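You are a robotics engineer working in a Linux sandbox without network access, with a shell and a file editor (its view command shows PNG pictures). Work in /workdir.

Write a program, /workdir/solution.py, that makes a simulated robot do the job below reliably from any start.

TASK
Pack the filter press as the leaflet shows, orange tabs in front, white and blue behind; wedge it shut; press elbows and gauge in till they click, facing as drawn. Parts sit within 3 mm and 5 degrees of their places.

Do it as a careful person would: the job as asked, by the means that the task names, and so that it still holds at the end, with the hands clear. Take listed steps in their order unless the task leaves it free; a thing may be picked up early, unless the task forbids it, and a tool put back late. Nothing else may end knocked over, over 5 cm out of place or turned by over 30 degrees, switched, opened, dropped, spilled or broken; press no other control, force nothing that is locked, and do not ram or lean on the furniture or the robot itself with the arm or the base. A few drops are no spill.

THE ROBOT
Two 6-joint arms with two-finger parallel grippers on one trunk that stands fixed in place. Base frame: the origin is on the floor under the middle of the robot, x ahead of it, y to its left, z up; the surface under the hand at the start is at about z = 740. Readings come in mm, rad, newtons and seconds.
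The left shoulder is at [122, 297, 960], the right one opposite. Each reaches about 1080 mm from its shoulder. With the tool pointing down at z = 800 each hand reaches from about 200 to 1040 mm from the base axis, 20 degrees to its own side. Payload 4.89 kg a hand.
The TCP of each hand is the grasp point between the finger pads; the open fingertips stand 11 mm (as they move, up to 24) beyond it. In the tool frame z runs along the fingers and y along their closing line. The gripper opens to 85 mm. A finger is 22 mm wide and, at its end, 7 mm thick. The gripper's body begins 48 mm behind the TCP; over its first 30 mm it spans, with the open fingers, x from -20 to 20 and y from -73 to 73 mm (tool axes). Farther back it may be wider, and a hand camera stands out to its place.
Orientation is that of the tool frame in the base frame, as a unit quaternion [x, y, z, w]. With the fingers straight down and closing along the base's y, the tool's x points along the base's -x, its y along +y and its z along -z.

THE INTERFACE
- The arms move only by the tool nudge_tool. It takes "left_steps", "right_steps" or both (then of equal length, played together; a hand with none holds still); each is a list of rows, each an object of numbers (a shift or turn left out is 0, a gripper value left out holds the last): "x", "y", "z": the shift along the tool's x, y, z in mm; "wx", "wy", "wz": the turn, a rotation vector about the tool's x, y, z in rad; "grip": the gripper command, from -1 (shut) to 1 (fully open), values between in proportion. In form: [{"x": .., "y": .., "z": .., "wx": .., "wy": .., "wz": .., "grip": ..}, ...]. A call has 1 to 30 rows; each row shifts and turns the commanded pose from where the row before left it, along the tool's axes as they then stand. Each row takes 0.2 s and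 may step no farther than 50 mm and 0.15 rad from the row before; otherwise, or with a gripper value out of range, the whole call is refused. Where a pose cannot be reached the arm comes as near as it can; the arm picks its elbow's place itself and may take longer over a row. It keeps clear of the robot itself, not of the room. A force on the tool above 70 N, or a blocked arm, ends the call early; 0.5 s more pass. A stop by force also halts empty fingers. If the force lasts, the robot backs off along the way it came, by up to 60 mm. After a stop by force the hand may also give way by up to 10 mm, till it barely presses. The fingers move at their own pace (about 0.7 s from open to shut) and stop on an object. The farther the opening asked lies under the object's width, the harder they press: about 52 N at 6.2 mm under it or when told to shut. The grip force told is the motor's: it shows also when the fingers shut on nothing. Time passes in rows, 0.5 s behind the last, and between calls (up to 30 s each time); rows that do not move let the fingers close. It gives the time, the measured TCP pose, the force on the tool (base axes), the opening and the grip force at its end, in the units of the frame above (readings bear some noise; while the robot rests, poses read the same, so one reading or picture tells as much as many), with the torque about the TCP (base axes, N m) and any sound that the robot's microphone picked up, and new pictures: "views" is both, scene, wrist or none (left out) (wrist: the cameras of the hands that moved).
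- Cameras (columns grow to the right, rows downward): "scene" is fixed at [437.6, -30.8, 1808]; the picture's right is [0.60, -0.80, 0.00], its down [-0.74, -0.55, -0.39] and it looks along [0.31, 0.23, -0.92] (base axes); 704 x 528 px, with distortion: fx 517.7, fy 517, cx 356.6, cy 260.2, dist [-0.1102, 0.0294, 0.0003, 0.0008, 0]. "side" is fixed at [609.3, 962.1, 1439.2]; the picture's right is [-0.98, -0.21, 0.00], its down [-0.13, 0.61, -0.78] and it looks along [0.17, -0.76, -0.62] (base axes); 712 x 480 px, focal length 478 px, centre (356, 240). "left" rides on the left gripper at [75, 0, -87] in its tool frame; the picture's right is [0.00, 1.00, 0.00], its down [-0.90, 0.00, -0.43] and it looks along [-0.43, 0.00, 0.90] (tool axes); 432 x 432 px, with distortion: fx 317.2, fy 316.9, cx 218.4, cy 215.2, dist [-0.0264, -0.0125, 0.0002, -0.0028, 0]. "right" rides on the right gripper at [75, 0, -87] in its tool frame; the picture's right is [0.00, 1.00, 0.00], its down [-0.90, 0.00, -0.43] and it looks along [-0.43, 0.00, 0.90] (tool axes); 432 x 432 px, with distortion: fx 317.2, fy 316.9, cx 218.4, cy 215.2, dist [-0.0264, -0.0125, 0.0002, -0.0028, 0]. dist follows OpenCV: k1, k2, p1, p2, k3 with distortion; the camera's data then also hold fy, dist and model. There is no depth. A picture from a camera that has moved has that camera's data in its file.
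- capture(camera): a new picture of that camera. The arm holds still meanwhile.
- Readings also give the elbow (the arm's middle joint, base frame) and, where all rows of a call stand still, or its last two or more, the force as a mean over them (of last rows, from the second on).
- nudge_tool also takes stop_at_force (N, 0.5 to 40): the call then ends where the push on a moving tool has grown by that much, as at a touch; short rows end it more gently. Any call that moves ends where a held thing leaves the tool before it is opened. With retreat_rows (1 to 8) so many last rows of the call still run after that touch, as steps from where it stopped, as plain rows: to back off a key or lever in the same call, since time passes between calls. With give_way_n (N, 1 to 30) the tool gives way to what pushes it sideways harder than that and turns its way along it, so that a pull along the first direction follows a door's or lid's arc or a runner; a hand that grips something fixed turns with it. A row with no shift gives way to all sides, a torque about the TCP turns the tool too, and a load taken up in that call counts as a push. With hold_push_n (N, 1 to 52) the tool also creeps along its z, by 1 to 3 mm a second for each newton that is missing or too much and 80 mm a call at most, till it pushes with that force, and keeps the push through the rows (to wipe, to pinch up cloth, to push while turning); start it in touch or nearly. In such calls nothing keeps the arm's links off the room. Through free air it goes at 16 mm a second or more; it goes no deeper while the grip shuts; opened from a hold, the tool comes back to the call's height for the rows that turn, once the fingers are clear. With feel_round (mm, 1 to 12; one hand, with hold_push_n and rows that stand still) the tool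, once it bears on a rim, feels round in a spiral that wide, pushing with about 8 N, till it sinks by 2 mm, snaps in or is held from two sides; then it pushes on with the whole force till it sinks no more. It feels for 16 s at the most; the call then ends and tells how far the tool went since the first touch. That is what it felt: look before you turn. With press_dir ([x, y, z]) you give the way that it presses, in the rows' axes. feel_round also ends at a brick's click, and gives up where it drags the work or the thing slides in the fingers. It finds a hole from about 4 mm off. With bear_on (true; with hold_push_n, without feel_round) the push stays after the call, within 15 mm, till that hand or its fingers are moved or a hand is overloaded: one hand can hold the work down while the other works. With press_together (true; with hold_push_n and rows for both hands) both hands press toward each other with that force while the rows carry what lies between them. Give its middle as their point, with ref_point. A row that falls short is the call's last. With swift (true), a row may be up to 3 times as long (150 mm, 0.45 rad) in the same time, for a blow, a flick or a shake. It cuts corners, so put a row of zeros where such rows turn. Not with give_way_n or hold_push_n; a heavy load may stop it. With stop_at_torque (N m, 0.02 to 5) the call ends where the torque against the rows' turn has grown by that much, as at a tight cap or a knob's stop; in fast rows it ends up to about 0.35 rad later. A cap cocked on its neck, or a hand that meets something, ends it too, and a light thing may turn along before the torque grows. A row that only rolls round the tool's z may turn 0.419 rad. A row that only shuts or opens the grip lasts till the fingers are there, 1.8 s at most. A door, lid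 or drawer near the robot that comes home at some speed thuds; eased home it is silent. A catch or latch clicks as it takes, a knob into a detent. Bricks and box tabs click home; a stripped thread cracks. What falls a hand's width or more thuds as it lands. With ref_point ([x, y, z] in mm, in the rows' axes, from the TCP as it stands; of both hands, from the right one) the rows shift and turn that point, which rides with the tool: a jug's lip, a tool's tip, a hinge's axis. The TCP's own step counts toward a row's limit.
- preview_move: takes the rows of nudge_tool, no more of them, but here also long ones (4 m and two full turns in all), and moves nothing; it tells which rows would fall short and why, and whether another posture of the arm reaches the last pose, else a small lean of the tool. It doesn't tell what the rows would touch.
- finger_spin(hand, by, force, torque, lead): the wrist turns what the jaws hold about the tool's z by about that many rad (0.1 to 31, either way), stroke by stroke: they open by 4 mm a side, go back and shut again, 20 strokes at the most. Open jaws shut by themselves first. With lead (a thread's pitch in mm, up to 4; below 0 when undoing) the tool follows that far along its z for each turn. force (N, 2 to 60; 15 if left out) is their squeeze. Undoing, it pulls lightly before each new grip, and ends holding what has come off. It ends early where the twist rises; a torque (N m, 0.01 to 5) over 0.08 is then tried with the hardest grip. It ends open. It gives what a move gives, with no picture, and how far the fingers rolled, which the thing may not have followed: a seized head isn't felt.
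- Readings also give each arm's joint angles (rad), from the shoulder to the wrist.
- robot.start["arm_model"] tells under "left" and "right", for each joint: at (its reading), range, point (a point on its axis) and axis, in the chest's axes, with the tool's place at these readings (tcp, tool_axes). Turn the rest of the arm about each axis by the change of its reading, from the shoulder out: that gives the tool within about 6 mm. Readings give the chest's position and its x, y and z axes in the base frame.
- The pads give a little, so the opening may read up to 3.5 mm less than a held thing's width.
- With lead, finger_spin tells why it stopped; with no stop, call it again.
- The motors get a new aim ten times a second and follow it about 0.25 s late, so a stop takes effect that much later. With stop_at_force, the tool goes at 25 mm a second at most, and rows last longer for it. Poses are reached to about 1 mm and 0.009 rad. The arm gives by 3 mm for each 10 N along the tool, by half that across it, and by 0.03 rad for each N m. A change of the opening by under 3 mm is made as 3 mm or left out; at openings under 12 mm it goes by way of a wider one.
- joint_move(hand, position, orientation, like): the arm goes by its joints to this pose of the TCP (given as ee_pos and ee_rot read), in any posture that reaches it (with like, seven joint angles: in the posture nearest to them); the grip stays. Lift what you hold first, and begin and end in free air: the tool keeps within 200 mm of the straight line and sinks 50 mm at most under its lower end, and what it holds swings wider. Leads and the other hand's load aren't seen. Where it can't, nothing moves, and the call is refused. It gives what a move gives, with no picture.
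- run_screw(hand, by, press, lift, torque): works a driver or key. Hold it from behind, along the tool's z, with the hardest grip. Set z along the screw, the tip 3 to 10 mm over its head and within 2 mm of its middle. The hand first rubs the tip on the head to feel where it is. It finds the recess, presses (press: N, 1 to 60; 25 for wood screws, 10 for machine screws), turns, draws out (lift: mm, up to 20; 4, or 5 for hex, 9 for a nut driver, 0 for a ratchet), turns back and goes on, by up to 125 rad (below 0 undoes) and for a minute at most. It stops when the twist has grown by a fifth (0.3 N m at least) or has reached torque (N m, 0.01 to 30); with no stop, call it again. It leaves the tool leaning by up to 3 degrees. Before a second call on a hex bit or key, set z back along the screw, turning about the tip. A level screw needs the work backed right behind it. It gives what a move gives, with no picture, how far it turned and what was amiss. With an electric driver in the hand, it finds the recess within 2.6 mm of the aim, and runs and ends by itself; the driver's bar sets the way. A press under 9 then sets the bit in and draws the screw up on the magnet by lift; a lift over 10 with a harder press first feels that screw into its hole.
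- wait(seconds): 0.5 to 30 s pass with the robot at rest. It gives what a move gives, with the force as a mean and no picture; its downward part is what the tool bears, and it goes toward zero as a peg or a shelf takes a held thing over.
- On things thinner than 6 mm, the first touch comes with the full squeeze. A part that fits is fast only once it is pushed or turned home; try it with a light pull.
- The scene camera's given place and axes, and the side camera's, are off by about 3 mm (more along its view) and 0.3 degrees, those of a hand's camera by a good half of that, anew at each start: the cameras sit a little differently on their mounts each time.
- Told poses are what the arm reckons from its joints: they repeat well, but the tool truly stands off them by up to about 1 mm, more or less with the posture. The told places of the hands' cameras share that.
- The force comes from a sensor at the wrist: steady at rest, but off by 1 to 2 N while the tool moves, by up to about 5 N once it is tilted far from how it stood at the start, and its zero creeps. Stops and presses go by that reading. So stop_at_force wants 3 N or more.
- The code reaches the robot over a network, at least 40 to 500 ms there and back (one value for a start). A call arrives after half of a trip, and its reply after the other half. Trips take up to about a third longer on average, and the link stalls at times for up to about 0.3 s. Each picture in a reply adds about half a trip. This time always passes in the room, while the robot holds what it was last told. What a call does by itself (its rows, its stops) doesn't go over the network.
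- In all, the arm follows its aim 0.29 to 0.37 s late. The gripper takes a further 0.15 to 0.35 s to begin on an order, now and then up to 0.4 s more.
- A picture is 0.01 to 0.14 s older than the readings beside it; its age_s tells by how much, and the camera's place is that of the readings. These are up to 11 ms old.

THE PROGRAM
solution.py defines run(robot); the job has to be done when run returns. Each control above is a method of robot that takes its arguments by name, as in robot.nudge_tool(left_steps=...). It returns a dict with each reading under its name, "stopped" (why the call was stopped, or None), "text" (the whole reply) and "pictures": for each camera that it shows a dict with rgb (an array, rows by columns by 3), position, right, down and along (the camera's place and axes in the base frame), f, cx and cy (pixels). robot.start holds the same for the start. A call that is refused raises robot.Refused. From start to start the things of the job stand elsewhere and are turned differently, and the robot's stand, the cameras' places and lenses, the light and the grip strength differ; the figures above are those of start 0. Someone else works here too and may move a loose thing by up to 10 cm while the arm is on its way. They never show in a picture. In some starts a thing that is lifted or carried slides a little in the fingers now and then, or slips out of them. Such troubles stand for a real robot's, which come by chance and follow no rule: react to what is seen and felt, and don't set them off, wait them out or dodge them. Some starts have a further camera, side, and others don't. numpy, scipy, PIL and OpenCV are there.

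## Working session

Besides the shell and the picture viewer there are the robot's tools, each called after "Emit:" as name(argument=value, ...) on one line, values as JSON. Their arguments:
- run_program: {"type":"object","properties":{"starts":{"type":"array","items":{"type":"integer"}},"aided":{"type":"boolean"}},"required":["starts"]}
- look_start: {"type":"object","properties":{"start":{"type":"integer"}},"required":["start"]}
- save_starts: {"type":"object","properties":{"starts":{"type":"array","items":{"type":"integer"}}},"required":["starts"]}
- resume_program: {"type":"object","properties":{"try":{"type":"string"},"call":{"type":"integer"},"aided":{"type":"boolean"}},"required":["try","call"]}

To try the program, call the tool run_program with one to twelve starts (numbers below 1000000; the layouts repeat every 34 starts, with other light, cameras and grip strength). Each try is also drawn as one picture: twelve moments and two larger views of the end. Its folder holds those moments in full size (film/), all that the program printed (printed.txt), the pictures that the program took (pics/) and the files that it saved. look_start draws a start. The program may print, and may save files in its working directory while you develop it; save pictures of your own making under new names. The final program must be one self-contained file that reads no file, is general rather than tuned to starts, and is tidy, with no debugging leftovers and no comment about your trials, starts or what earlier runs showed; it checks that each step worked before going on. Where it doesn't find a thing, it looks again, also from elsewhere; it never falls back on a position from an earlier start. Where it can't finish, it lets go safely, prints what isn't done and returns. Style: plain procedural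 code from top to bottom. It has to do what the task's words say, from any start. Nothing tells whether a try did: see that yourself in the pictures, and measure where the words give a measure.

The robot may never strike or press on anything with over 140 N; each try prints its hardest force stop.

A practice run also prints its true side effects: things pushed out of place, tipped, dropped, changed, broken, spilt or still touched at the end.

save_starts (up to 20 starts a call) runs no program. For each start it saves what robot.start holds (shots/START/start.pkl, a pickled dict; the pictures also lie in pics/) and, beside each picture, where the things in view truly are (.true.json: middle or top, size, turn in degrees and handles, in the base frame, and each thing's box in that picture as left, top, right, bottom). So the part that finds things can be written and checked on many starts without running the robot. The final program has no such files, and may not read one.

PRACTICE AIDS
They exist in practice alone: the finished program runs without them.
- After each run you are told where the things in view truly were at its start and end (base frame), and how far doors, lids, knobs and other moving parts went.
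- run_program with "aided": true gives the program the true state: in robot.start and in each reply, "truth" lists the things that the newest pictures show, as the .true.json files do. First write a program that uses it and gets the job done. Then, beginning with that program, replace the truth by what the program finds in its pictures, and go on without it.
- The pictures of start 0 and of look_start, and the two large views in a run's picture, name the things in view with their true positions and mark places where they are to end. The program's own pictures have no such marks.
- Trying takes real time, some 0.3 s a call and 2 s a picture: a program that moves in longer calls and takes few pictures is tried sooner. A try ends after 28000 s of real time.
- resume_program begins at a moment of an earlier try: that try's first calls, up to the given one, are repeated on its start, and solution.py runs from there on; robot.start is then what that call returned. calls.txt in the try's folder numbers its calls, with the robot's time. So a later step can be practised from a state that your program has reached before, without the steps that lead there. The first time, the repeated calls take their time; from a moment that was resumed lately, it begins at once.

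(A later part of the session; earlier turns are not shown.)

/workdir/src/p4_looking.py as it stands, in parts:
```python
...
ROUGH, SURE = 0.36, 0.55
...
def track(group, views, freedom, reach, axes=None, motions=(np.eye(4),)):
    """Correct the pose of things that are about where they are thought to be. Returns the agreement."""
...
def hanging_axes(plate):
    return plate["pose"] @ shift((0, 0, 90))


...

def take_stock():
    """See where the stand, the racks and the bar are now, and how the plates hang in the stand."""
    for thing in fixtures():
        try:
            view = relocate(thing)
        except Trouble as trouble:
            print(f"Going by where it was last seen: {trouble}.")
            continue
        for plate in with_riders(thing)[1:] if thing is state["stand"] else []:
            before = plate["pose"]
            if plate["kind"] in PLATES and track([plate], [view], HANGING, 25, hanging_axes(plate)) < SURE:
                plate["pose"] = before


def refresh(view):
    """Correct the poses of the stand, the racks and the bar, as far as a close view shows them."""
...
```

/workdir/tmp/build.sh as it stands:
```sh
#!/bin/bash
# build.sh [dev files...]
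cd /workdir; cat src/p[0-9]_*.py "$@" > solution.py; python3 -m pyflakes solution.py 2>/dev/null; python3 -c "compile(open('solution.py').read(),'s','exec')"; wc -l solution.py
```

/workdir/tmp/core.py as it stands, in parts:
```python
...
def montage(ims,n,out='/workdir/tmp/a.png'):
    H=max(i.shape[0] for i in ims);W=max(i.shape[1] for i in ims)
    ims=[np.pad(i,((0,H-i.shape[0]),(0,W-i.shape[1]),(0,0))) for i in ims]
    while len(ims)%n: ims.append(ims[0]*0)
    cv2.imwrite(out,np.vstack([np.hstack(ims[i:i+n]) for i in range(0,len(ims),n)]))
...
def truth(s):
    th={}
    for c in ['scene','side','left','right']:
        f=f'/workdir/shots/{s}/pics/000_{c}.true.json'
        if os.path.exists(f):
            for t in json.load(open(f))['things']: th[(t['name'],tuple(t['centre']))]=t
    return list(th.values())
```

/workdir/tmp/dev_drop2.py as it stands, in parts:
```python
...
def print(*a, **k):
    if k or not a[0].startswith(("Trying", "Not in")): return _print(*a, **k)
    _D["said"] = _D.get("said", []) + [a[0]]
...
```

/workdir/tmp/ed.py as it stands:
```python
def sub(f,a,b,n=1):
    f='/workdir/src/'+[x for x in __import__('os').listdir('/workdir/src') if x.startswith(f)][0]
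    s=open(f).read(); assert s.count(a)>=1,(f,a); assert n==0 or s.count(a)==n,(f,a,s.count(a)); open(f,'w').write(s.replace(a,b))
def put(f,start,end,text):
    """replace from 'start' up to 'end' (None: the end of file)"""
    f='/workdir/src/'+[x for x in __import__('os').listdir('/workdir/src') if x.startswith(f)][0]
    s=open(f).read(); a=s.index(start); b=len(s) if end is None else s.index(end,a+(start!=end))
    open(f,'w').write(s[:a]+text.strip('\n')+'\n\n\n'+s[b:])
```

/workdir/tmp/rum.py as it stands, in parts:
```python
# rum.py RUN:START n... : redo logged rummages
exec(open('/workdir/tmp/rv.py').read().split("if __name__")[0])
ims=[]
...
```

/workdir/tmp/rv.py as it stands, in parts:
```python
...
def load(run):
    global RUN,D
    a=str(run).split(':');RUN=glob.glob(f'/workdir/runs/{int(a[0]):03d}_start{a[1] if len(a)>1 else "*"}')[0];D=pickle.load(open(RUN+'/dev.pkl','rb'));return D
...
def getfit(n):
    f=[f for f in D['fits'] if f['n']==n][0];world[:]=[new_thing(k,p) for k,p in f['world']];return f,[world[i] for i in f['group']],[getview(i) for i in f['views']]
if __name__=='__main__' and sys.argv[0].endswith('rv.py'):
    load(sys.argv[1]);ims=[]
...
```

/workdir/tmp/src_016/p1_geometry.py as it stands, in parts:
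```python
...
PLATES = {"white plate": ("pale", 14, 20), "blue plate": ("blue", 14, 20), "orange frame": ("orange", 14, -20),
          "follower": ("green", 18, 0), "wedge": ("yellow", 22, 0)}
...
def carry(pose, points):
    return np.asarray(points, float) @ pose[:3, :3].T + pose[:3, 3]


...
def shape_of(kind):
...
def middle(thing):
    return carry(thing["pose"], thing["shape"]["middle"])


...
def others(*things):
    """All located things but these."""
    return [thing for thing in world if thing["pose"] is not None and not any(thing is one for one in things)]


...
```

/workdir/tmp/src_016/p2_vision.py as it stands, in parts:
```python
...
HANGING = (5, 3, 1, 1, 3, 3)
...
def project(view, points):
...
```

Emit:
run_program(starts=[26,28,29,31,33])

```text
start 26: the program ran to its end; ended at 1718 s after 642 calls; force stops 0; side effects: none; picture: runs/018_start26/film.png
truly, at the start (base frame, mm): filter press stand middle [690.0, -92.0, 793.0], turned 12.0 degrees; white filter plate middle [765.0, -380.0, 812.0], turned -64.0 degrees; orange cake frame middle [714.0, 171.0, 812.0], turned -87.0 degrees; blue wash plate middle [782.0, -414.0, 812.0], turned -64.0 degrees; orange cake frame middle [712.0, 209.0, 812.0], turned -87.0 degrees; white filter plate middle [748.0, -346.0, 812.0], turned 116.0 degrees; orange cake frame middle [710.0, 247.0, 812.0], turned 93.0 degrees; blue wash plate middle [731.0, -312.0, 812.0], turned -64.0 degrees; orange cake frame middle [707.0, 285.0, 812.0], turned -87.0 degrees; white filter plate middle [698.0, -244.0, 812.0], turned -64.0 degrees; orange cake frame middle [705.0, 323.0, 812.0], turned -87.0 degrees; blue wash plate middle [715.0, -278.0, 812.0], turned -64.0 degrees;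 press follower middle [703.0, 361.0, 812.0], turned -87.0 degrees; closing wedge middle [798.0, -448.0, 812.0], turned -64.0 degrees; red feed elbow middle [602.0, 437.0, 747.0], turned -69.0 degrees; blue filtrate elbow middle [914.0, 293.0, 747.0], turned 160.0 degrees
truly, at the end (base frame, mm): filter press stand middle [690.0, -92.0, 793.0], turned 12.0 degrees; white filter plate middle [614.0, -109.0, 812.0], turned 12.0 degrees; orange cake frame middle [628.0, -106.0, 812.0], turned 12.0 degrees; blue wash plate middle [641.0, -103.0, 812.0], turned 12.0 degrees; orange cake frame middle [655.0, -99.0, 812.0], turned 12.0 degrees; white filter plate middle [723.0, -85.0, 812.0], turned 12.0 degrees; orange cake frame middle [737.0, -82.0, 812.0], turned 12.0 degrees; blue wash plate middle [696.0, -91.0, 812.0], turned 12.0 degrees; orange cake frame middle [682.0, -92.0, 812.0], turned 12.0 degrees; white filter plate middle [668.0, -96.0, 812.0], turned 12.0 degrees; orange cake frame middle [709.0, -87.0, 812.0], turned 12.0 degrees; blue wash plate middle [751.0, -79.0, 812.0], turned 12.0 degrees; press follower middle [766.0, -74.0, 812.0], turned 12.0 degrees; closing wedge middle [786.0, -70.0, 812.0], turned 12.0 degrees; red feed elbow middle [551.0, -149.0, 820.0], turned 11.0 degrees; blue filtrate elbow middle [540.0, -98.0, 820.0], turned 11.0 degrees
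white plate calls 40-77 z102 up[1.0,-0.0,-0.0]@platerack: ok 
orange frame calls 148-195 z8 up[1.0,0.0,0.0]: ok 
blue plate calls 205-251 z41 up[-0.0,0.4,-0.9]: ok 
white plate calls 274-324 z17 up[1.0,-0.1,0.2]: ok 
orange frame calls 333-382 z8 up[-1.0,0.0,0.0]: ok 
blue plate calls 390-426 z47 up[0.0,-0.0,1.0]: ok 
wedge calls 451-498 z11 up[-1.0,-0.0,0.1]: ok 
blue elbow calls 546-604 z7 up[0.1,-1.0,-0.0]: ok 
The press is packed, wedged and fitted.
w0.6/0.2 o1.0/1.0 b0.5/0.4 o0.3/0.2 w0.1/0.2 o1.0/0.2 b0.4/0.7 o0.4/0.3 w1.0/0.1 o0.2/0.3 b0.8/0.1 f0.6/0.5 w0.6/0.3 r1.0/0.8 b0.3/1.0 g1.0/0.7

start 28: the program ran to its end; ended at 1404 s after 523 calls; force stops 0; side effects: none; picture: runs/018_start28/film.png
truly, at the start (base frame, mm): filter press stand middle [727.0, -10.0, 793.0], turned -92.0 degrees; white filter plate middle [759.0, -380.0, 812.0], turned -93.0 degrees; orange cake frame middle [796.0, 222.0, 812.0], turned -61.0 degrees; blue wash plate middle [757.0, -418.0, 812.0], turned -93.0 degrees; orange cake frame middle [778.0, 255.0, 812.0], turned -61.0 degrees; white filter plate middle [761.0, -342.0, 812.0], turned 87.0 degrees; orange cake frame middle [760.0, 289.0, 812.0], turned 119.0 degrees; blue wash plate middle [763.0, -304.0, 812.0], turned -93.0 degrees; orange cake frame middle [742.0, 322.0, 812.0], turned -61.0 degrees; white filter plate middle [767.0, -228.0, 812.0], turned -93.0 degrees; orange cake frame middle [724.0, 356.0, 812.0], turned -61.0 degrees; blue wash plate middle [765.0, -266.0, 812.0], turned -93.0 degrees; press follower middle [705.0, 389.0, 812.0], turned -61.0 degrees; closing wedge middle [755.0, -456.0, 812.0], turned -93.0 degrees; red feed elbow middle [567.0, 79.0, 747.0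], turned 39.0 degrees; blue filtrate elbow middle [553.0, 400.0, 747.0], turned 9.0 degrees
truly, at the end (base frame, mm): filter press stand middle [727.0, -10.0, 793.0], turned -92.0 degrees; white filter plate middle [727.0, -44.0, 812.0], turned -92.0 degrees; orange cake frame middle [729.0, 54.0, 812.0], turned -92.0 degrees; blue wash plate middle [726.0, -72.0, 812.0], turned -92.0 degrees; orange cake frame middle [729.0, 26.0, 812.0], turned -92.0 degrees; white filter plate middle [728.0, 12.0, 812.0], turned -92.0 degrees; orange cake frame middle [725.0, -58.0, 812.0], turned -92.0 degrees; blue wash plate middle [728.0, -16.0, 812.0], turned -92.0 degrees; orange cake frame middle [727.0, -2.0, 812.0], turned -92.0 degrees; white filter plate middle [730.0, 68.0, 812.0], turned -92.0 degrees; orange cake frame middle [728.0, -30.0, 812.0], turned -92.0 degrees; blue wash plate middle [729.0, 40.0, 812.0], turned -92.0 degrees; press follower middle [726.0, -88.0, 812.0], turned -92.0 degrees; closing wedge middle [725.0, -109.0, 812.0], turned -91.0 degrees; red feed elbow middle [706.0, 138.0, 820.0], turned -91.0 degrees; blue filtrate elbow middle [758.0, 137.0, 820.0], turned -95.0 degrees
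white plate calls 103-144 z72 up[-0.0,-0.0,1.0]@stand: ok 
blue plate calls 168-229 z54 up[-0.0,-1.0,0.2]: ok 
orange frame calls 237-272 z108 up[-0.9,0.4,-0.0]@stand: ok 
orange frame calls 297-338 z19 up[1.0,0.1,0.0]: ok 
w0.8/0.6 o0.8/0.5 b0.3/0.1 o0.6/0.6 w0.4/0.2 o1.2/0.8 b0.9/0.5 o28.5/0.3 w1.0/0.3 o1.0/0.6 b0.9/0.9 f1.0/0.3 w0.6/0.6 r0.9/1.3 b0.7/3.1 g0.0/2.4

start 29: the program ran to its end; ended at 1790 s after 643 calls; force stops 0; side effects: fp frame3 on the floor; picture: runs/018_start29/film.png
truly, at the start (base frame, mm): filter press stand middle [562.0, 35.0, 793.0], turned -92.0 degrees; white filter plate middle [580.0, -340.0, 812.0], turned -104.0 degrees; orange cake frame middle [602.0, 275.0, 812.0], turned -101.0 degrees; blue wash plate middle [571.0, -377.0, 812.0], turned -104.0 degrees; orange cake frame middle [609.0, 313.0, 812.0], turned -101.0 degrees; white filter plate middle [589.0, -303.0, 812.0], turned 76.0 degrees; orange cake frame middle [616.0, 350.0, 812.0], turned 79.0 degrees; blue wash plate middle [598.0, -266.0, 812.0], turned -104.0 degrees; orange cake frame middle [623.0, 387.0, 812.0], turned -101.0 degrees; white filter plate middle [616.0, -192.0, 812.0], turned -104.0 degrees; orange cake frame middle [630.0, 425.0, 812.0], turned -101.0 degrees; blue wash plate middle [607.0, -229.0, 812.0], turned -104.0 degrees; press follower middle [637.0, 462.0, 812.0], turned -101.0 degrees; closing wedge middle [562.0, -413.0, 812.0], turned -104.0 degrees; red feed elbow middle [505.0, 415.0, 747.0], turned -93.0 degrees; blue filtrate elbow middle [408.0, 35.0, 747.0], turned 15.0 degrees
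truly, at the end (base frame, mm): filter press stand middle [562.0, 35.0, 793.0], turned -92.0 degrees; white filter plate middle [564.0, 57.0, 812.0], turned -92.0 degrees; orange cake frame middle [562.0, 71.0, 812.0], turned -92.0 degrees; blue wash plate middle [560.0, -27.0, 812.0], turned -92.0 degrees; orange cake frame middle [499.0, 53.0, 7.0], turned -59.0 degrees; white filter plate middle [561.0, 4.0, 812.0], turned -92.0 degrees; orange cake frame middle [564.0, 99.0, 812.0], turned -92.0 degrees; blue wash plate middle [563.0, 40.0, 812.0], turned -93.0 degrees; orange cake frame middle [560.0, -12.0, 812.0], turned -92.0 degrees; white filter plate middle [565.0, 113.0, 812.0], turned -92.0 degrees; orange cake frame middle [561.0, 22.0, 812.0], turned -94.0 degrees; blue wash plate middle [564.0, 85.0, 812.0], turned -92.0 degrees; press follower middle [559.0, -43.0, 812.0], turned -92.0 degrees; closing wedge middle [559.0, -64.0, 812.0], turned -92.0 degrees; red feed elbow middle [542.0, 184.0, 820.0], turned -93.0 degrees; blue filtrate elbow middle [594.0, 182.0, 820.0], turned -92.0 degrees
orange frame calls 57-93 z41 up[0.6,0.0,0.8]: ok 
blue plate calls 103-137 z105 up[-0.0,0.7,0.7]@stand: ok 
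white plate calls 162-198 z104 up[0.1,-0.7,0.7]@platerack: ok 
orange frame calls 207-312: FAILED (the orange frame is not found) 
white plate calls 350-401 z63 up[-0.6,0.6,0.5]@stand: ok 
follower calls 451-487 z47 up[0.0,0.0,1.0]: ok 
red elbow calls 510-571 z18 up[-0.0,-0.0,-1.0]: ok 
w0.4/0.3 o0.4/0.2 b0.1/0.3 o0.8/0.3 w2.4/3.9 b11.2/1.7 o7.1/1.8 w0.9/4.0 o0.6/0.7* b0.7/0.4 f1.4/0.2 w0.9/0.1 r0.5/1.3 b0.2/0.2 g0.2/0.1

start 31: the program ran to its end; ended at 1731 s after 660 calls; force stops 0; side effects: none; picture: runs/018_start31/film.png
truly, at the start (base frame, mm): filter press stand middle [713.0, 179.0, 793.0], turned -175.0 degrees; white filter plate middle [804.0, -255.0, 812.0], turned -81.0 degrees; orange cake frame middle [820.0, 358.0, 812.0], turned -70.0 degrees; blue wash plate middle [810.0, -292.0, 812.0], turned -81.0 degrees; orange cake frame middle [807.0, 394.0, 812.0], turned -70.0 degrees; white filter plate middle [798.0, -217.0, 812.0], turned 99.0 degrees; orange cake frame middle [793.0, 430.0, 812.0], turned 110.0 degrees; blue wash plate middle [792.0, -180.0, 812.0], turned -81.0 degrees; orange cake frame middle [780.0, 465.0, 812.0], turned -70.0 degrees; white filter plate middle [780.0, -105.0, 812.0], turned -81.0 degrees; orange cake frame middle [767.0, 501.0, 812.0], turned -70.0 degrees; blue wash plate middle [786.0, -142.0, 812.0], turned -81.0 degrees; press follower middle [754.0, 537.0, 812.0], turned -70.0 degrees; closing wedge middle [816.0, -330.0, 812.0], turned -81.0 degrees; red feed elbow middle [579.0, 386.0, 747.0], turned 95.0 degrees; blue filtrate elbow middle [618.0, 584.0, 747.0], turned 47.0 degrees
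truly, at the end (base frame, mm): filter press stand middle [713.0, 179.0, 793.0], turned -175.0 degrees; white filter plate middle [791.0, 185.0, 812.0], turned -175.0 degrees; orange cake frame middle [665.0, 175.0, 812.0], turned -175.0 degrees; blue wash plate middle [763.0, 184.0, 812.0], turned -175.0 degrees; orange cake frame middle [693.0, 177.0, 812.0], turned -175.0 degrees; white filter plate middle [735.0, 181.0, 812.0], turned -175.0 degrees; orange cake frame middle [777.0, 184.0, 812.0], turned -175.0 degrees; blue wash plate middle [651.0, 173.0, 812.0], turned -175.0 degrees; orange cake frame middle [721.0, 179.0, 812.0], turned -175.0 degrees; white filter plate middle [679.0, 176.0, 812.0], turned -175.0 degrees; orange cake frame middle [749.0, 183.0, 812.0], turned -175.0 degrees; blue wash plate middle [707.0, 179.0, 812.0], turned -175.0 degrees; press follower middle [634.0, 173.0, 812.0], turned -176.0 degrees; closing wedge middle [614.0, 172.0, 812.0], turned -176.0 degrees; red feed elbow middle [858.0, 217.0, 820.0], turned -175.0 degrees; blue filtrate elbow middle [862.0, 165.0, 820.0], turned -175.0 degrees
white plate calls 38-85 z7 up[1.0,0.0,0.0]: ok 
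white plate calls 138-188 z17 up[1.0,0.2,-0.1]: ok 
white plate calls 243-296 z105 up[-0.5,-0.6,0.7]@platerack: ok 
blue plate calls 319-367 z8 up[-1.0,-0.0,0.0]: ok 
wedge calls 392-444 z11 up[-1.0,-0.0,0.2]: ok 
red elbow calls 453-508 z7 up[0.1,1.0,-0.0]: ok 
blue elbow calls 518-572 z7 up[0.2,1.0,0.0]: ok 
gauge calls 605-659 z17 up[0.0,1.0,-0.3]: ok 1 it is not where it was.
The press is packed, wedged and fitted.
w0.4/0.5 o1.2/2.1 b0.3/0.4 o1.0/0.9 w0.6/0.1 o1.4/0.5 b0.3/0.3 o1.5/1.7 w1.3/0.6 o0.9/0.9 b0.9/1.4 f1.5/0.1 w0.5/0.8 r0.4/0.9 b0.3/0.8 g0.2/0.1

start 33: the program ran to its end; ended at 2202 s after 759 calls; force stops 0; side effects: fp frame7 on the floor; picture: runs/018_start33/film.png
truly, at the start (base frame, mm): filter press stand middle [755.0, 25.0, 793.0], turned -87.0 degrees; white filter plate middle [695.0, -346.0, 812.0], turned -88.0 degrees; orange cake frame middle [684.0, 294.0, 812.0], turned -91.0 degrees; blue wash plate middle [696.0, -384.0, 812.0], turned -88.0 degrees; orange cake frame middle [685.0, 332.0, 812.0], turned -91.0 degrees; white filter plate middle [693.0, -308.0, 812.0], turned 92.0 degrees; orange cake frame middle [686.0, 370.0, 812.0], turned 89.0 degrees; blue wash plate middle [692.0, -270.0, 812.0], turned -88.0 degrees; orange cake frame middle [686.0, 408.0, 812.0], turned -91.0 degrees; white filter plate middle [689.0, -194.0, 812.0], turned -88.0 degrees; orange cake frame middle [687.0, 446.0, 812.0], turned -91.0 degrees; blue wash plate middle [691.0, -232.0, 812.0], turned -88.0 degrees; press follower middle [688.0, 484.0, 812.0], turned -91.0 degrees; closing wedge middle [698.0, -422.0, 812.0], turned -88.0 degrees; red feed elbow middle [807.0, 286.0, 747.0], turned 76.0 degrees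; blue filtrate elbow middle [777.0, 374.0, 747.0], turned -55.0 degrees
truly, at the end (base frame, mm): filter press stand middle [755.0, 25.0, 793.0], turned -87.0 degrees; white filter plate middle [751.0, 103.0, 812.0], turned -87.0 degrees; orange cake frame middle [148.0, 186.0, 53.0], turned -130.0 degrees; blue wash plate middle [753.0, 74.0, 812.0], turned -87.0 degrees; orange cake frame middle [755.0, 34.0, 812.0], turned -87.0 degrees; white filter plate middle [758.0, -6.0, 812.0], turned -87.0 degrees; orange cake frame middle [752.0, 89.0, 812.0], turned -87.0 degrees; blue wash plate middle [758.0, -34.0, 812.0], turned -87.0 degrees; orange cake frame middle [1137.0, 766.0, 7.0], turned 96.0 degrees; white filter plate middle [754.0, 49.0, 812.0], turned -87.0 degrees; orange cake frame middle [758.0, -20.0, 812.0], turned -87.0 degrees; blue wash plate middle [756.0, 20.0, 812.0], turned -87.0 degrees; press follower middle [760.0, -51.0, 812.0], turned -87.0 degrees; closing wedge middle [761.0, -72.0, 812.0], turned 93.0 degrees; red feed elbow middle [721.0, 171.0, 820.0], turned -88.0 degrees; blue filtrate elbow middle [773.0, 174.0, 820.0], turned -87.0 degrees
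white plate calls 39-87 z51 up[-0.0,-1.0,0.1]@stand: ok 
orange frame calls 95-143 z7 up[-1.0,0.0,0.0]: ok 
blue plate calls 151-198 z7 up[1.0,0.0,-0.0]: ok 
orange frame calls 206-324: FAILED (the orange frame is not found) 
orange frame calls 379-488: FAILED (the orange frame is not found) 
wedge calls 580-627 z16 up[-1.0,0.0,0.2]: ok 
w0.3/0.2 o0.5/0.6 b3.5/9.2 w2.0/0.3 o2.2/1.3 b1.5/0.4 w2.2/3.8 o3.8/0.4* b3.8/0.5* f1.2/0.7 w1.1/0.4 r0.2/0.6 b0.2/1.3 g0.1/0.3
```

```bash
cd /workdir; for r in 26 31 33; do grep "rummage wedge" runs/018_start$r/log.txt | tail -1 | cut -c1-200; done; grep "rummage follower" runs/018_start29/log.txt runs/016_start2[34]/log.txt | cut -c1-220 | tail -5; cat > tmp/zoom.py <<'E'
exec(open('/workdir/tmp/rv.py').read().split("if __name__")[0])
ims=[]
for a in sys.argv[1:]:
    if ':' in a: load(a);continue
    f,g,vs=getfit(int(a))
    for v in vs[:2]:
        c=project(v,middle(g[0])[None])[0];o=np.clip(c-90,0,432-180).astype(int)
        im=cv2.resize(np.ascontiguousarray(v['rgb'][o[1]:o[1]+180,o[0]:o[0]+180,::-1][::-1,::-1]),None,fx=1.8,fy=1.8,interpolation=cv2.INTER_CUBIC)
        ims.append(cv2.putText(im,f"#{a} x.z={g[0]['pose'][2,0]:.1f}",(4,14),0,.5,(0,255,255),1))
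montage(ims,4)
E
```

```text
[461  1236s  164c]    #256 rummage wedge [v457,v459,v461] 0.75 moved [1.7, 0.5, 0.5] [-0.0, -1.1, -0.9] -> [877.2, -298.8, 740.7] yaw -58.5 z [0.56, -0.82, 0.14]
[408  1070s  135c]    #249 rummage wedge [v404,v406,v408] 0.85 moved [0.5, 0.2, 0.9] [-0.1, -1.2, -0.1] -> [602.2, -306.5, 739.3] yaw 116.4 z [-0.45, 0.88, 0.16]
[590  1728s  297c]    #278 rummage wedge [v586,v588,v590] 0.86 moved [0.6, -1.0, -0.9] [-0.2, 0.2, -0.9] -> [688.2, 26.7, 737.8] yaw -141.2 z [-0.76, -0.6, 0.25]
runs/018_start29/log.txt:[461  1303s  247c]    #251 rummage follower [v457,v459,v461] 0.8 moved [5.6, -2.0, -5.1] [59.0, -11.0, -5.5] -> [604.5, 211.2, 715.1] yaw -97.5 z [-0.0, 0.0, 1.0]
runs/016_start23/log.txt:[330   883s   90c]    #217 rummage follower [v328,v330] 0.82  -> [744.2, 26.6, 833.0] yaw -79.8 z [-0.0, 0.0, 1.0]
runs/016_start23/log.txt:[337   905s   96c]    #219 rummage follower [v333,v335,v337] 0.79 moved [-0.1, -0.5, 0.7] [-1.0, 0.2, 179.5] -> [743.6, 25.8, 833.7] yaw 99.8 z [-0.0, 0.01, 1.0]
runs/016_start24/log.txt:[2889  9088s 2096c]    #1183 rummage follower [v2887,v2889] 0.74  -> [634.5, -84.1, 739.5] yaw 0.2 z [-0.01, 0.08, 1.0]
runs/016_start24/log.txt:[2895  9107s 2107c]    #1185 rummage follower [v2891,v2893,v2895] 0.71 moved [2.5, 13.6, -3.6] [7.3, -76.4, -162.2] -> [642.6, -124.1, 765.4] yaw -177.0 z [-0.08, 0.82, 0.57]
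```

```bash
cd /workdir; python3 tmp/zoom.py 18:26 256 18:31 249 18:33 278 18:29 251 16:23 219 15:17 172; grep -n "DROP orange" -B3 runs/018_start33/log.txt | grep ">" | cut -c1-120; grep -n "DROP orange" -B3 runs/018_start29/log.txt | grep ">" | cut -c1-120
```

```text
258-[ 94   276s   45c]    > left 16  [722.9, 179.9, 973.8] F [-0.1, -1.3, -0.8] w 18.1
259-[ 95   277s   45c]    > left 3  [726.4, 143.0, 973.8] F [-0.2, -0.4, -0.4] w 32.3
476-[205   567s   83c]    > left 2  [687.6, 216.1, 973.4] F [0.6, -0.8, -0.4] w 18.1
477-[206   568s   83c]    > left 3  [722.2, 95.9, 973.2] F [-0.7, -0.5, -0.5] w 32.3 heard: thud
847-[378  1087s  188c]    > left 4  [695.3, 246.2, 973.8] F [-0.1, 0.0, -0.8] w 18.1
848-[379  1089s  188c]    > left 3  [717.0, 123.3, 973.6] F [0.4, -0.1, -1.9] w 32.3 heard: thud
185-[ 56   182s   43c]    > left 8  [603.8, 258.3, 973.9] F [-0.1, 0.5, -0.8] w 18.1
186-[ 57   183s   43c]    > left 3  [591.9, 225.8, 974.6] F [0.2, 0.3, 0.1] w 31.5
506-[206   588s   97c]    > left 1  [583.4, 278.2, 973.6] F [0.2, 0.0, -0.2] w 18.1
507-[207   589s   97c]    > left 3  [563.5, 158.1, 974.2] F [0.5, -0.1, 0.2] w 31.5 heard: thud
```

View /workdir/tmp/a.png

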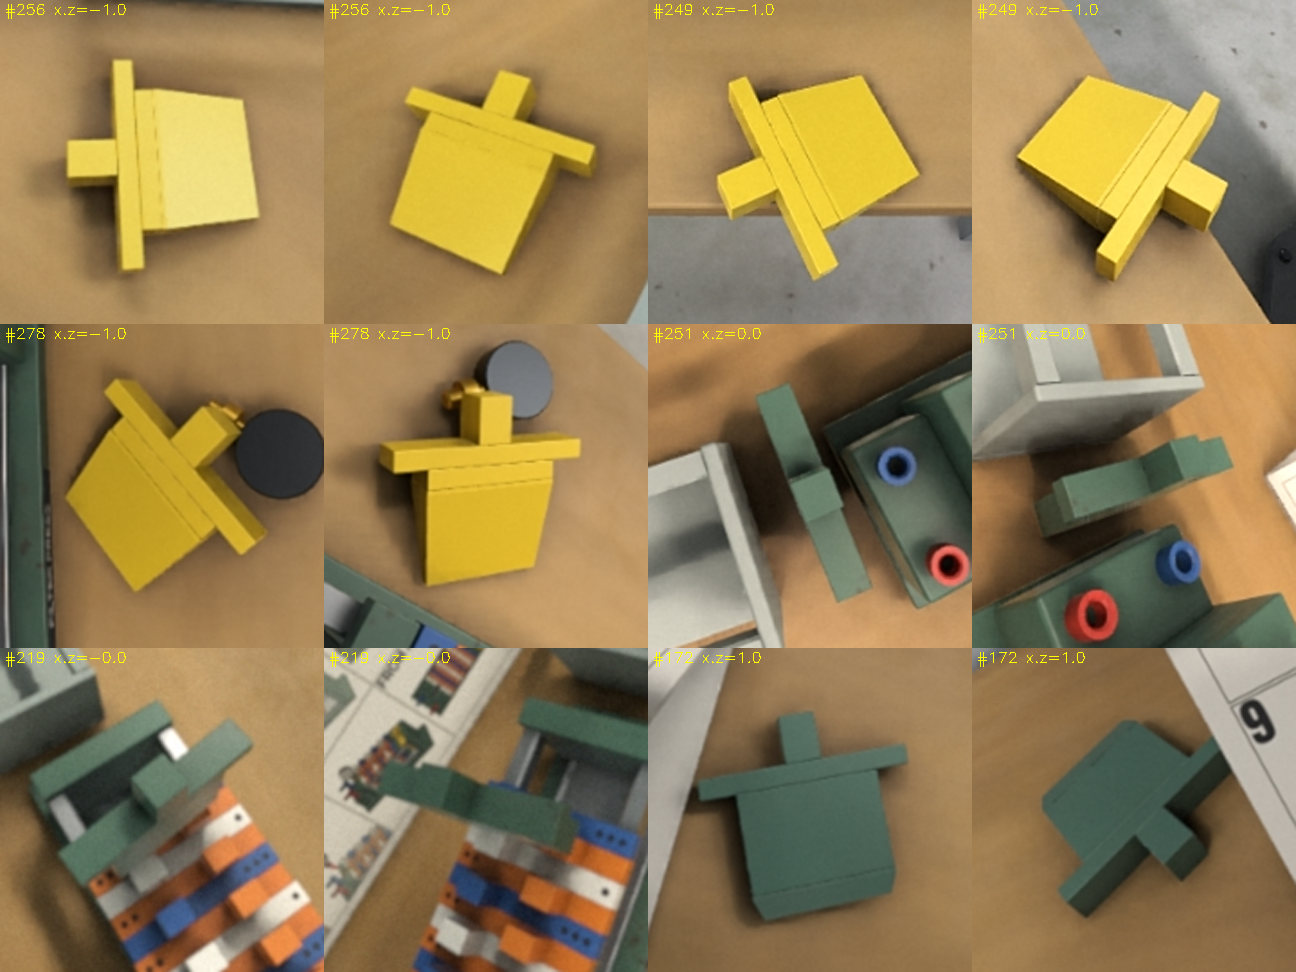

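```bash
cd /workdir; python3 - <<'E'
exec(open('/workdir/tmp/ed.py').read())
sub('p4','''            before = plate["pose"]
            if plate["kind"] in PLATES and track([plate], [view], HANGING, 25, hanging_axes(plate)) < SURE:
                plate["pose"] = before
''','''            before = plate["pose"]
            for reach in (8, 22) if plate["kind"] in PLATES else ():
                if track([plate], [view], HANGING, reach, hanging_axes(plate)) > SURE and not overlaps(plate):
                    break
                plate["pose"] = before
''')
sub('p4','''def take_stock():''','''def overlaps(plate):
    """Whether a plate is thought to be where another one hangs."""
    return any(norm(middle(plate) - middle(other)) < 8 for other in others(plate) if other["kind"] in PLATES)


def take_stock():''')
E
grep -H "Trying\|Giving\|Going" runs/00[6-9]*/printed.txt runs/01[0-57]*/printed.txt | sed 's/runs\///; s/\/printed.txt:Trying again//' | uniq -c | cut -c1-150 | head -50; cat tmp/moved.py | head -20
```

```text
     23 013_start13: there is no free way for the left hand.
      1 013_start13/printed.txt:Giving up: the red elbow does not get to its place.
     16 013_start18: the white plate met something on its way down.
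      2 013_start18: the orange frame met something on its way down.
     21 013_start18: there is no place to put the red elbow down.
      1 013_start18/printed.txt:Giving up: the red elbow does not get to its place.
     22 013_start2: there is no place to put the blue elbow down.
      1 013_start2/printed.txt:Giving up: the blue elbow does not get to its place.
      1 013_start3: the white plate met something on its way down.
      1 013_start30: the right hand missed the gauge.
      1 013_start30: the gauge is not where it was.
      1 014_start12: the left hand met something on its way to the gauge.
      1 014_start9: the white plate is not made out where it was.
      1 014_start9: the white plate is not where it was.
     22 014_start9: the white plate cannot be picked up.
      1 014_start9/printed.txt:Giving up: the white plate does not get to its place.
      1 015_start16: the orange frame met something on its way down.
      1 015_start16: the frame rack is not where it was.
      1 015_start17: the follower slipped out of the fingers.
     22 015_start17: the follower cannot be picked up.
      1 015_start17/printed.txt:Giving up: the follower does not get to its place.
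      1 015_start19: the white plate slipped out of the fingers.
     22 015_start19: the white plate cannot be picked up.
      1 015_start19/printed.txt:Giving up: the white plate does not get to its place.
      1 015_start21: the bar is not where it was.
import sys; A=sys.argv[1:]; sys.argv=['x']
exec(open('/workdir/tmp/rv.py').read())
for s in range(1,7):
    load(f'11:{s}'); th=truth(s); f=[f for f in D['fits'] if f['tag']=='track' and len(f['world'])>20][20]
    out=[]
    for k,p in f['world']:
        if p is None: continue
        key={'stand':'stand','red elbow':'red','blue elbow':'blue filtrate','wedge':'wedge','follower':'follower'}.get(k)
        m=[t for t in th if key and key in t['name']]
        if m: out.append(f"{k}:{norm(carry(p,shape_of(k)['middle'])[:2]-m[0]['centre'][:2]):.0f}")
    g=[carry(p,shape_of(k)['middle']) for f in D['fits'] for k,p in [f['world'][f['group'][0]]] if k=='gauge' and f['score'] and f['score']>.6 and p[2,3]<760]
    print(s,out,np.ptp(g,axis=0), sum('scene' in l for l in open(RUN+'/log.txt')))
```

```bash
cd /workdir; cat > tmp/moved2.py <<'E'
exec(open('/workdir/tmp/core.py').read())
n=0
for R in sorted(glob.glob('/workdir/runs/01[1-9]_*')+glob.glob('/workdir/runs/02*')):
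    try: D=pickle.load(open(R+'/dev.pkl','rb'))
    except Exception: continue
    s=int(R.split('start')[1]);th=truth(s%34);out=[];n+=1
    for k,key in {'stand':'stand','red elbow':'red feed','blue elbow':'blue filtrate','wedge':'wedge','follower':'follower','gauge':None,'bar':None,'frame rack':None,'plate rack':None}.items():
        P=[(f['n'],carry(p,shape_of(k)['middle'])) for f in D.get('fits',[]) for kk,p in [f['world'][f['group'][0]] if f['group'][0] is not None else (0,0)] if kk==k and p is not None and f['score'] and f['score']>.6]
        Q=[]
        for m,p in P:
            if k in('red elbow','blue elbow','gauge') and p[2]>765 or k in PLATES and p[2]>830: break
            Q.append(p)
        if not Q: continue
        m=[t for t in th if key and key in t['name']];ref=np.array(m[0]['centre'][:2]) if m else Q[0][:2]
        d=max(norm(p[:2]-ref) for p in Q)
        if d>12: out.append(f'{k}:{d:.0f}')
    if out: print(R.split('/')[-1],out)
print(n)
E
python3 tmp/moved2.py
```

```text
011_start2 ['bar:13']
011_start3 ['bar:29']
011_start4 ['bar:20']
011_start5 ['bar:15']
011_start6 ['bar:15']
012_start5 ['bar:16']
013_start15 ['follower:848', 'bar:15']
013_start18 ['gauge:25']
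013_start2 ['bar:13']
013_start3 ['bar:19']
013_start30 ['gauge:95', 'bar:14']
013_start32 ['bar:24']
014_start10 ['bar:20']
014_start18 ['bar:12']
014_start2 ['bar:14']
014_start7 ['bar:23']
015_start16 ['bar:17']
015_start17 ['follower:283']
015_start21 ['gauge:22', 'bar:14']
015_start5 ['bar:15']
015_start6 ['bar:18']
016_start22 ['bar:24']
016_start23 ['stand:48', 'wedge:382']
016_start24 ['wedge:194', 'follower:472', 'bar:16']
016_start25 ['bar:12']
017_start17 ['follower:353']
017_start22 ['bar:17']
017_start24 ['bar:13']
018_start26 ['wedge:151']
018_start28 ['gauge:81']
018_start29 ['follower:253', 'bar:20']
018_start31 ['wedge:262', 'gauge:32', 'bar:17']
018_start33 ['red elbow:47', 'wedge:410']
49
```

```bash
cd /workdir; for r in 013_start30 018_start28 015_start21; do echo $r; grep "#.* gauge\|!!.*gauge" runs/$r/log.txt | sed -E 's/^\[ *([0-9]+) +([0-9]+s) +[0-9]+c\] */\1 \2 /; s/moved.*->/->/; s/ z \[.*//' | head -12 | cut -c1-120; done; grep "#.* bar" runs/014_start7/log.txt | sed -E 's/^\[ *([0-9]+) +([0-9]+s) +[0-9]+c\] */\1 \2 /; s/moved.*->/->/; s/ z \[.*//' | head -12 | cut -c1-120
```

```text
013_start30
3 8s #8 seek gauge [v3] 0.77  -> [665.1, 58.9, 748.6] yaw 105.0
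28 77s #67 seek gauge [v28] 0.91 -> [662.5, 66.9, 748.5] yaw 97.6
31 89s #68 agreement gauge [v28,v31] 0.87 [662.5, 66.8, 748.3] yaw 97.3
308 881s #208 track gauge [v308] 0.83 -> [662.1, 67.2, 748.5] yaw 97.5
313 892s !! the right hand missed the gauge
313 892s !! the right hand missed the gauge
315 894s #209 track gauge [v315] 0.04 -> [658.6, 67.0, 748.5] yaw 97.7
315 894s !! the gauge is not where it was
320 909s #210 rummage gauge [v317,v320] 0.85  -> [684.1, 177.6, 748.3] yaw 39.1
327 932s #211 track gauge [v322,v325,v327] 0.81 -> [683.5, 177.5, 748.9] yaw 39.1
342 987s #225 track gauge [v342] 0.87 -> [684.0, 178.0, 749.1] yaw 40.0
347 996s #226 track gauge [v347] 0.78 -> [684.1, 177.6, 793.4] yaw 40.3
018_start28
3 12s #9 seek gauge [v3] 0.79  -> [552.8, -130.8, 748.6] yaw 169.9
30 87s #68 seek gauge [v30] 0.91 -> [555.2, -136.6, 748.5] yaw 173.5
33 98s #69 agreement gauge [v30,v33] 0.88 [555.0, -136.9, 748.7] yaw 173.2
458 1230s #267 track gauge [v458] 0.03 -> [554.9, -140.7, 748.7] yaw 173.1
458 1230s !! the gauge is not where it was
463 1243s #268 seek gauge [v460,v463] 0.77 -> [546.4, -211.8, 748.6] yaw 173.8
463 1243s #269 rummage gauge [v460,v463] 0.82  -> [546.4, -211.6, 749.8] yaw 173.7
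471 1270s #270 seek gauge [v465,v468,v471] 0.78 -> [547.0, -211.3, 748.7] yaw 174.9
471 1270s #271 rummage gauge [v465,v468,v471] 0.8 -> [547.0, -211.4, 749.4] yaw 174.4
484 1304s #285 track gauge [v484] 0.87 -> [547.5, -211.7, 749.5] yaw 173.7
489 1313s #286 track gauge [v489] 0.8 -> [549.1, -212.1, 795.4] yaw 175.1
494 1325s #287 track gauge [v493,v494] 0.81 -> [600.3, 67.7, 802.9] yaw 161.4
015_start21
3 11s #8 seek gauge [v3] 0.76  -> [859.6, 264.3, 748.6] yaw 59.5
28 80s #67 seek gauge [v28] 0.87 -> [912.4, 222.9, 748.6] yaw -152.0
30 87s #68 agreement gauge [v28,v30] 0.84 [912.1, 222.6, 748.4] yaw -151.2
304 780s #210 track gauge [v304] 0.87 -> [911.8, 222.3, 748.7] yaw -151.3
309 788s #211 track gauge [v309] 0.86 -> [911.8, 222.7, 793.9] yaw -151.6
314 806s #212 track gauge [v313,v314] 0.85 -> [881.8, 14.4, 844.5] yaw -19.8
321 816s #213 track gauge [v320,v321] 0.83 -> [882.1, 15.2, 844.6] yaw -19.4
326 832s #216 track gauge [v324,v1326] 0.71 -> [738.8, 74.9, 872.0] yaw -85.3
335 851s #220 track gauge [v334,v1335] 0.73 -> [738.6, 74.8, 846.1] yaw -84.2
341 862s #272 track gauge [v341,v2340] 0.76 -> [738.6, 74.7, 845.9] yaw -86.1
3 8s #9 seek bar [v3] 0.83  -> [634.0, 348.5, 740.0] yaw 90.3
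17 45s #66 agreement bar [v17] 0.92 [637.6, 348.8, 740.0] yaw 89.9
39 109s #78 track bar [v39] 0.87 -> [638.9, 348.5, 740.0] yaw 89.8
45 123s #81 track bar [v45] 0.75 -> [630.5, 342.7, 740.0] yaw 89.5
47 130s #84 track bar [v47] 0.55 -> [631.2, 342.7, 740.0] yaw 89.8
62 176s #93 track bar [v62] 0.96 -> [638.5, 348.7, 740.0] yaw 90.0
68 191s #97 track bar [v68] 0.79 -> [639.4, 348.0, 740.0] yaw 90.0
74 205s #101 track bar [v74] 0.79 -> [639.4, 347.3, 740.0] yaw 89.9
77 216s #104 track bar [v77] 0.94 -> [638.9, 348.7, 739.9] yaw 89.8
105 278s #119 track bar [v105] 0.89 -> [638.7, 349.0, 739.9] yaw 89.9
126 332s #131 track bar [v126] 0.88 -> [639.7, 348.4, 739.9] yaw 89.8
132 346s #135 track bar [v132] 0.77 -> [640.3, 348.0, 739.9] yaw 89.8
```

```bash
cd /workdir; tmp/build.sh; awk 'length>120{print FILENAME":"FNR": "$0}' src/*.py; python3 - <<'E'
import ast,re
s=open('/workdir/solution.py').read();t=ast.parse(s)
for n in t.body:
    names=[n.name] if isinstance(n,(ast.FunctionDef,ast.ClassDef)) else [x.id for a in getattr(n,'targets',[]) for x in ast.walk(a) if isinstance(x,ast.Name)]
    for nm in names:
        if len(re.findall(r'\b'+nm+r'\b',s))<2: print('unused',nm)
print([n.name for n in t.body if isinstance(n,ast.FunctionDef) and not ast.get_docstring(n)])
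E
```

```text
2125 solution.py
src/p1_geometry.py:121:                 "white": [("neutral", 130, 999)], "pale": [("neutral", 75, 999)], "black": [("neutral", 0, 110)], "plain": []})
src/p1_geometry.py:184:     real = (depth(shape, edges[:, 0] + lean) > 0) & (depth(shape, edges[:, 0] - lean + 0.04 * (edges[:, 2] + edges[:, 3])) > 0)
src/p1_geometry.py:205:         return solids + [prism(colour, foot, *faces, 0), *(box(colour, faces, ys, (35, 85.5)) for ys in ((-35, -25), (25, 35)))]
src/p2_vision.py:154:     gap = offsets[4:-4][best[1]] + np.clip(0.25 * (before - after) / np.minimum(before - 2 * here + after, -1e-6), -1, 1)
src/p2_vision.py:304:     """How much the evidence speaks for a shape with each of these turns and places of its middle, by so many samples."""
src/p2_vision.py:358:         results.append((score, support(shape, maps, part["pose"][None, :3, :3], middle(part)[None], 400)[0], part["pose"]))
src/p3_motion.py:148:     ways = [[]] + [[raised(start, state["table"] + height, inward * a), raised(goal, state["table"] + height, inward * b)]
src/p3_motion.py:209:         rows = [dict(zip(("x", "y", "z", "wx", "wy", "wz"), map(float, [*move[:3, 3], *rotation_vector(move)]))) for move in moves]
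src/p4_looking.py:59:         leans += [turn(turn(Z, swing)[:3, :3] @ sideways, lean) for swing in (60, -60) for lean in (30, 50) if busy or unlike]
src/p4_looking.py:113:     share, behind = first_hit(eye, points[state["top"]], others() + view["hands"], 2 + 0.004 * (eye[2] - state["table"]))
src/p4_looking.py:169:     want *= state["top"] & (np.minimum(*(norm((CELLS - arm["points"][0])[..., :2], axis=2) for arm in state["arms"].values())) < 1050)
src/p4_looking.py:215:         wide = hunt(group, views, motions, grid(reach, reach / 5, axes[:3, :2].T), freedom, axes, 2 + len(motions) // 10)
src/p4_looking.py:324:     inside = [(carry(thing["pose"], (x, 0, 50)), 85) for thing in fixtures() if thing["kind"] != "bar" for x in (-65, 65)]
src/p4_looking.py:403:     return dict(view, pose=correction @ view["pose"], hands=[dict(hand, pose=correction @ hand["pose"]) for hand in view["hands"]])
src/p5_planning.py:4:     """Where a part can be taken: point, closing line, way in, width, tilts, depths, side steps, cost, fit to seat it."""
src/p5_planning.py:38:                                 berth=WIDE_BERTH, cost=price + (13 - spare) * 0.15) for flip in (0, 180) for spare in (13, 7)]
src/p5_planning.py:58:     joints, reached, _ = zip(*(solve_arm(hand, poses) for poses in (tools, tools @ BACK, shift(Z * rise_of(kind)) @ tools)))
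src/p5_planning.py:86:     probes = carry(inv(grasp["pose"]), part["shape"]["middle"] + 0.4 * size_of(part) * np.vstack([np.eye(3), -np.eye(3)]))
src/p5_planning.py:138:             if (depth(gripper(None, still["width"])["shape"], points) - np.clip(-0.08 * hull[:, 2], 0, 8)).min() < slack:
src/p5_planning.py:144:     """Spots of bare table, best first: far from things, farther from the table's edges, near both arms and the stand."""
src/p5_planning.py:149:     room, inland = (cv2.distanceTransform(cells.astype(np.uint8), cv2.DIST_L2, 5) * CELL for cells in (bare, state["top"]))
src/p5_planning.py:214:             if taker and (not plans or cost + taker[0] < plans[-1][0]) and meeting_pose(hand, part, grasp, taker[1]) is not None:
src/p5_planning.py:220:     """Where the hand can put the part down, best first: a rack or None for bare table, the pose, and one of the grasps."""
src/p5_planning.py:247:     options = [(hand, part, grasp) for _, hand, part, grasp in picks(parts) if has_room(hand, part, part["pose"], grasp)]
src/p5_planning.py:262:     return all((borne & (side * skin[:, 1, 1] > 0.95)).sum() >= 2 for side in (1, -1)) and depth(part["shape"], hull).min() > 0.8
src/p5_planning.py:266:     """For a part in a narrow place: one of the roomiest grasps, varied between the pads until the hand fits; or None."""
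src/p6_handling.py:26:     return state["grasp"][hand]["seats"] and can_place(hand, part, seat_pose(part), grasp_now(hand), -1 if part["kind"] in PLATES else -3)
src/p6_handling.py:138:     if hands_fit(grasp_now(hand), grasp, 0.3) and apart(part["pose"] @ grasp["pose"] @ BACK, state["aim"][other])[0] < 30:
src/p6_handling.py:211:     lag = max([0] + [carry(inv(seat_pose(one)), middle(one))[0] for one in with_riders(stand)[1:] if one["kind"] in PLATES])
src/p6_handling.py:300:     """Set a part right that is in the stand but not quite home: shift a plate, or press a fitting with the fingertips."""
src/p9_main.py:5:     state.update(robot=robot, table=TABLE, top=None, clicks=0, stocked=False, detours=0, failures=[], tool={}, width={}, load={}, gains={}, grasp={},
unused run
['shift', 'turn', 'unit', 'carry', 'rotation_vector', 'box', 'circle', 'cylinder', 'spread', 'make_shape', 'plate_solids', 'rack_solids', 'rack_slots', 'shape_of', 'new_thing', 'middle', 'size_of', 'gripper_shape', 'gripper', 'project', 'tints', 'in_sight', 'visible_skin', 'put', 'grid', 'angle_about', 'spun', 'hold', 'holder', 'set_width', 'park_free_hands', 'top_points', 'over_table', 'swings', 'hanging_axes', 'fixtures', 'can_place', 'seat_pose', 'is_within', 'grasp_now', 'can_seat', 'let_go', 'start_up', 'part_for', 'run']
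```

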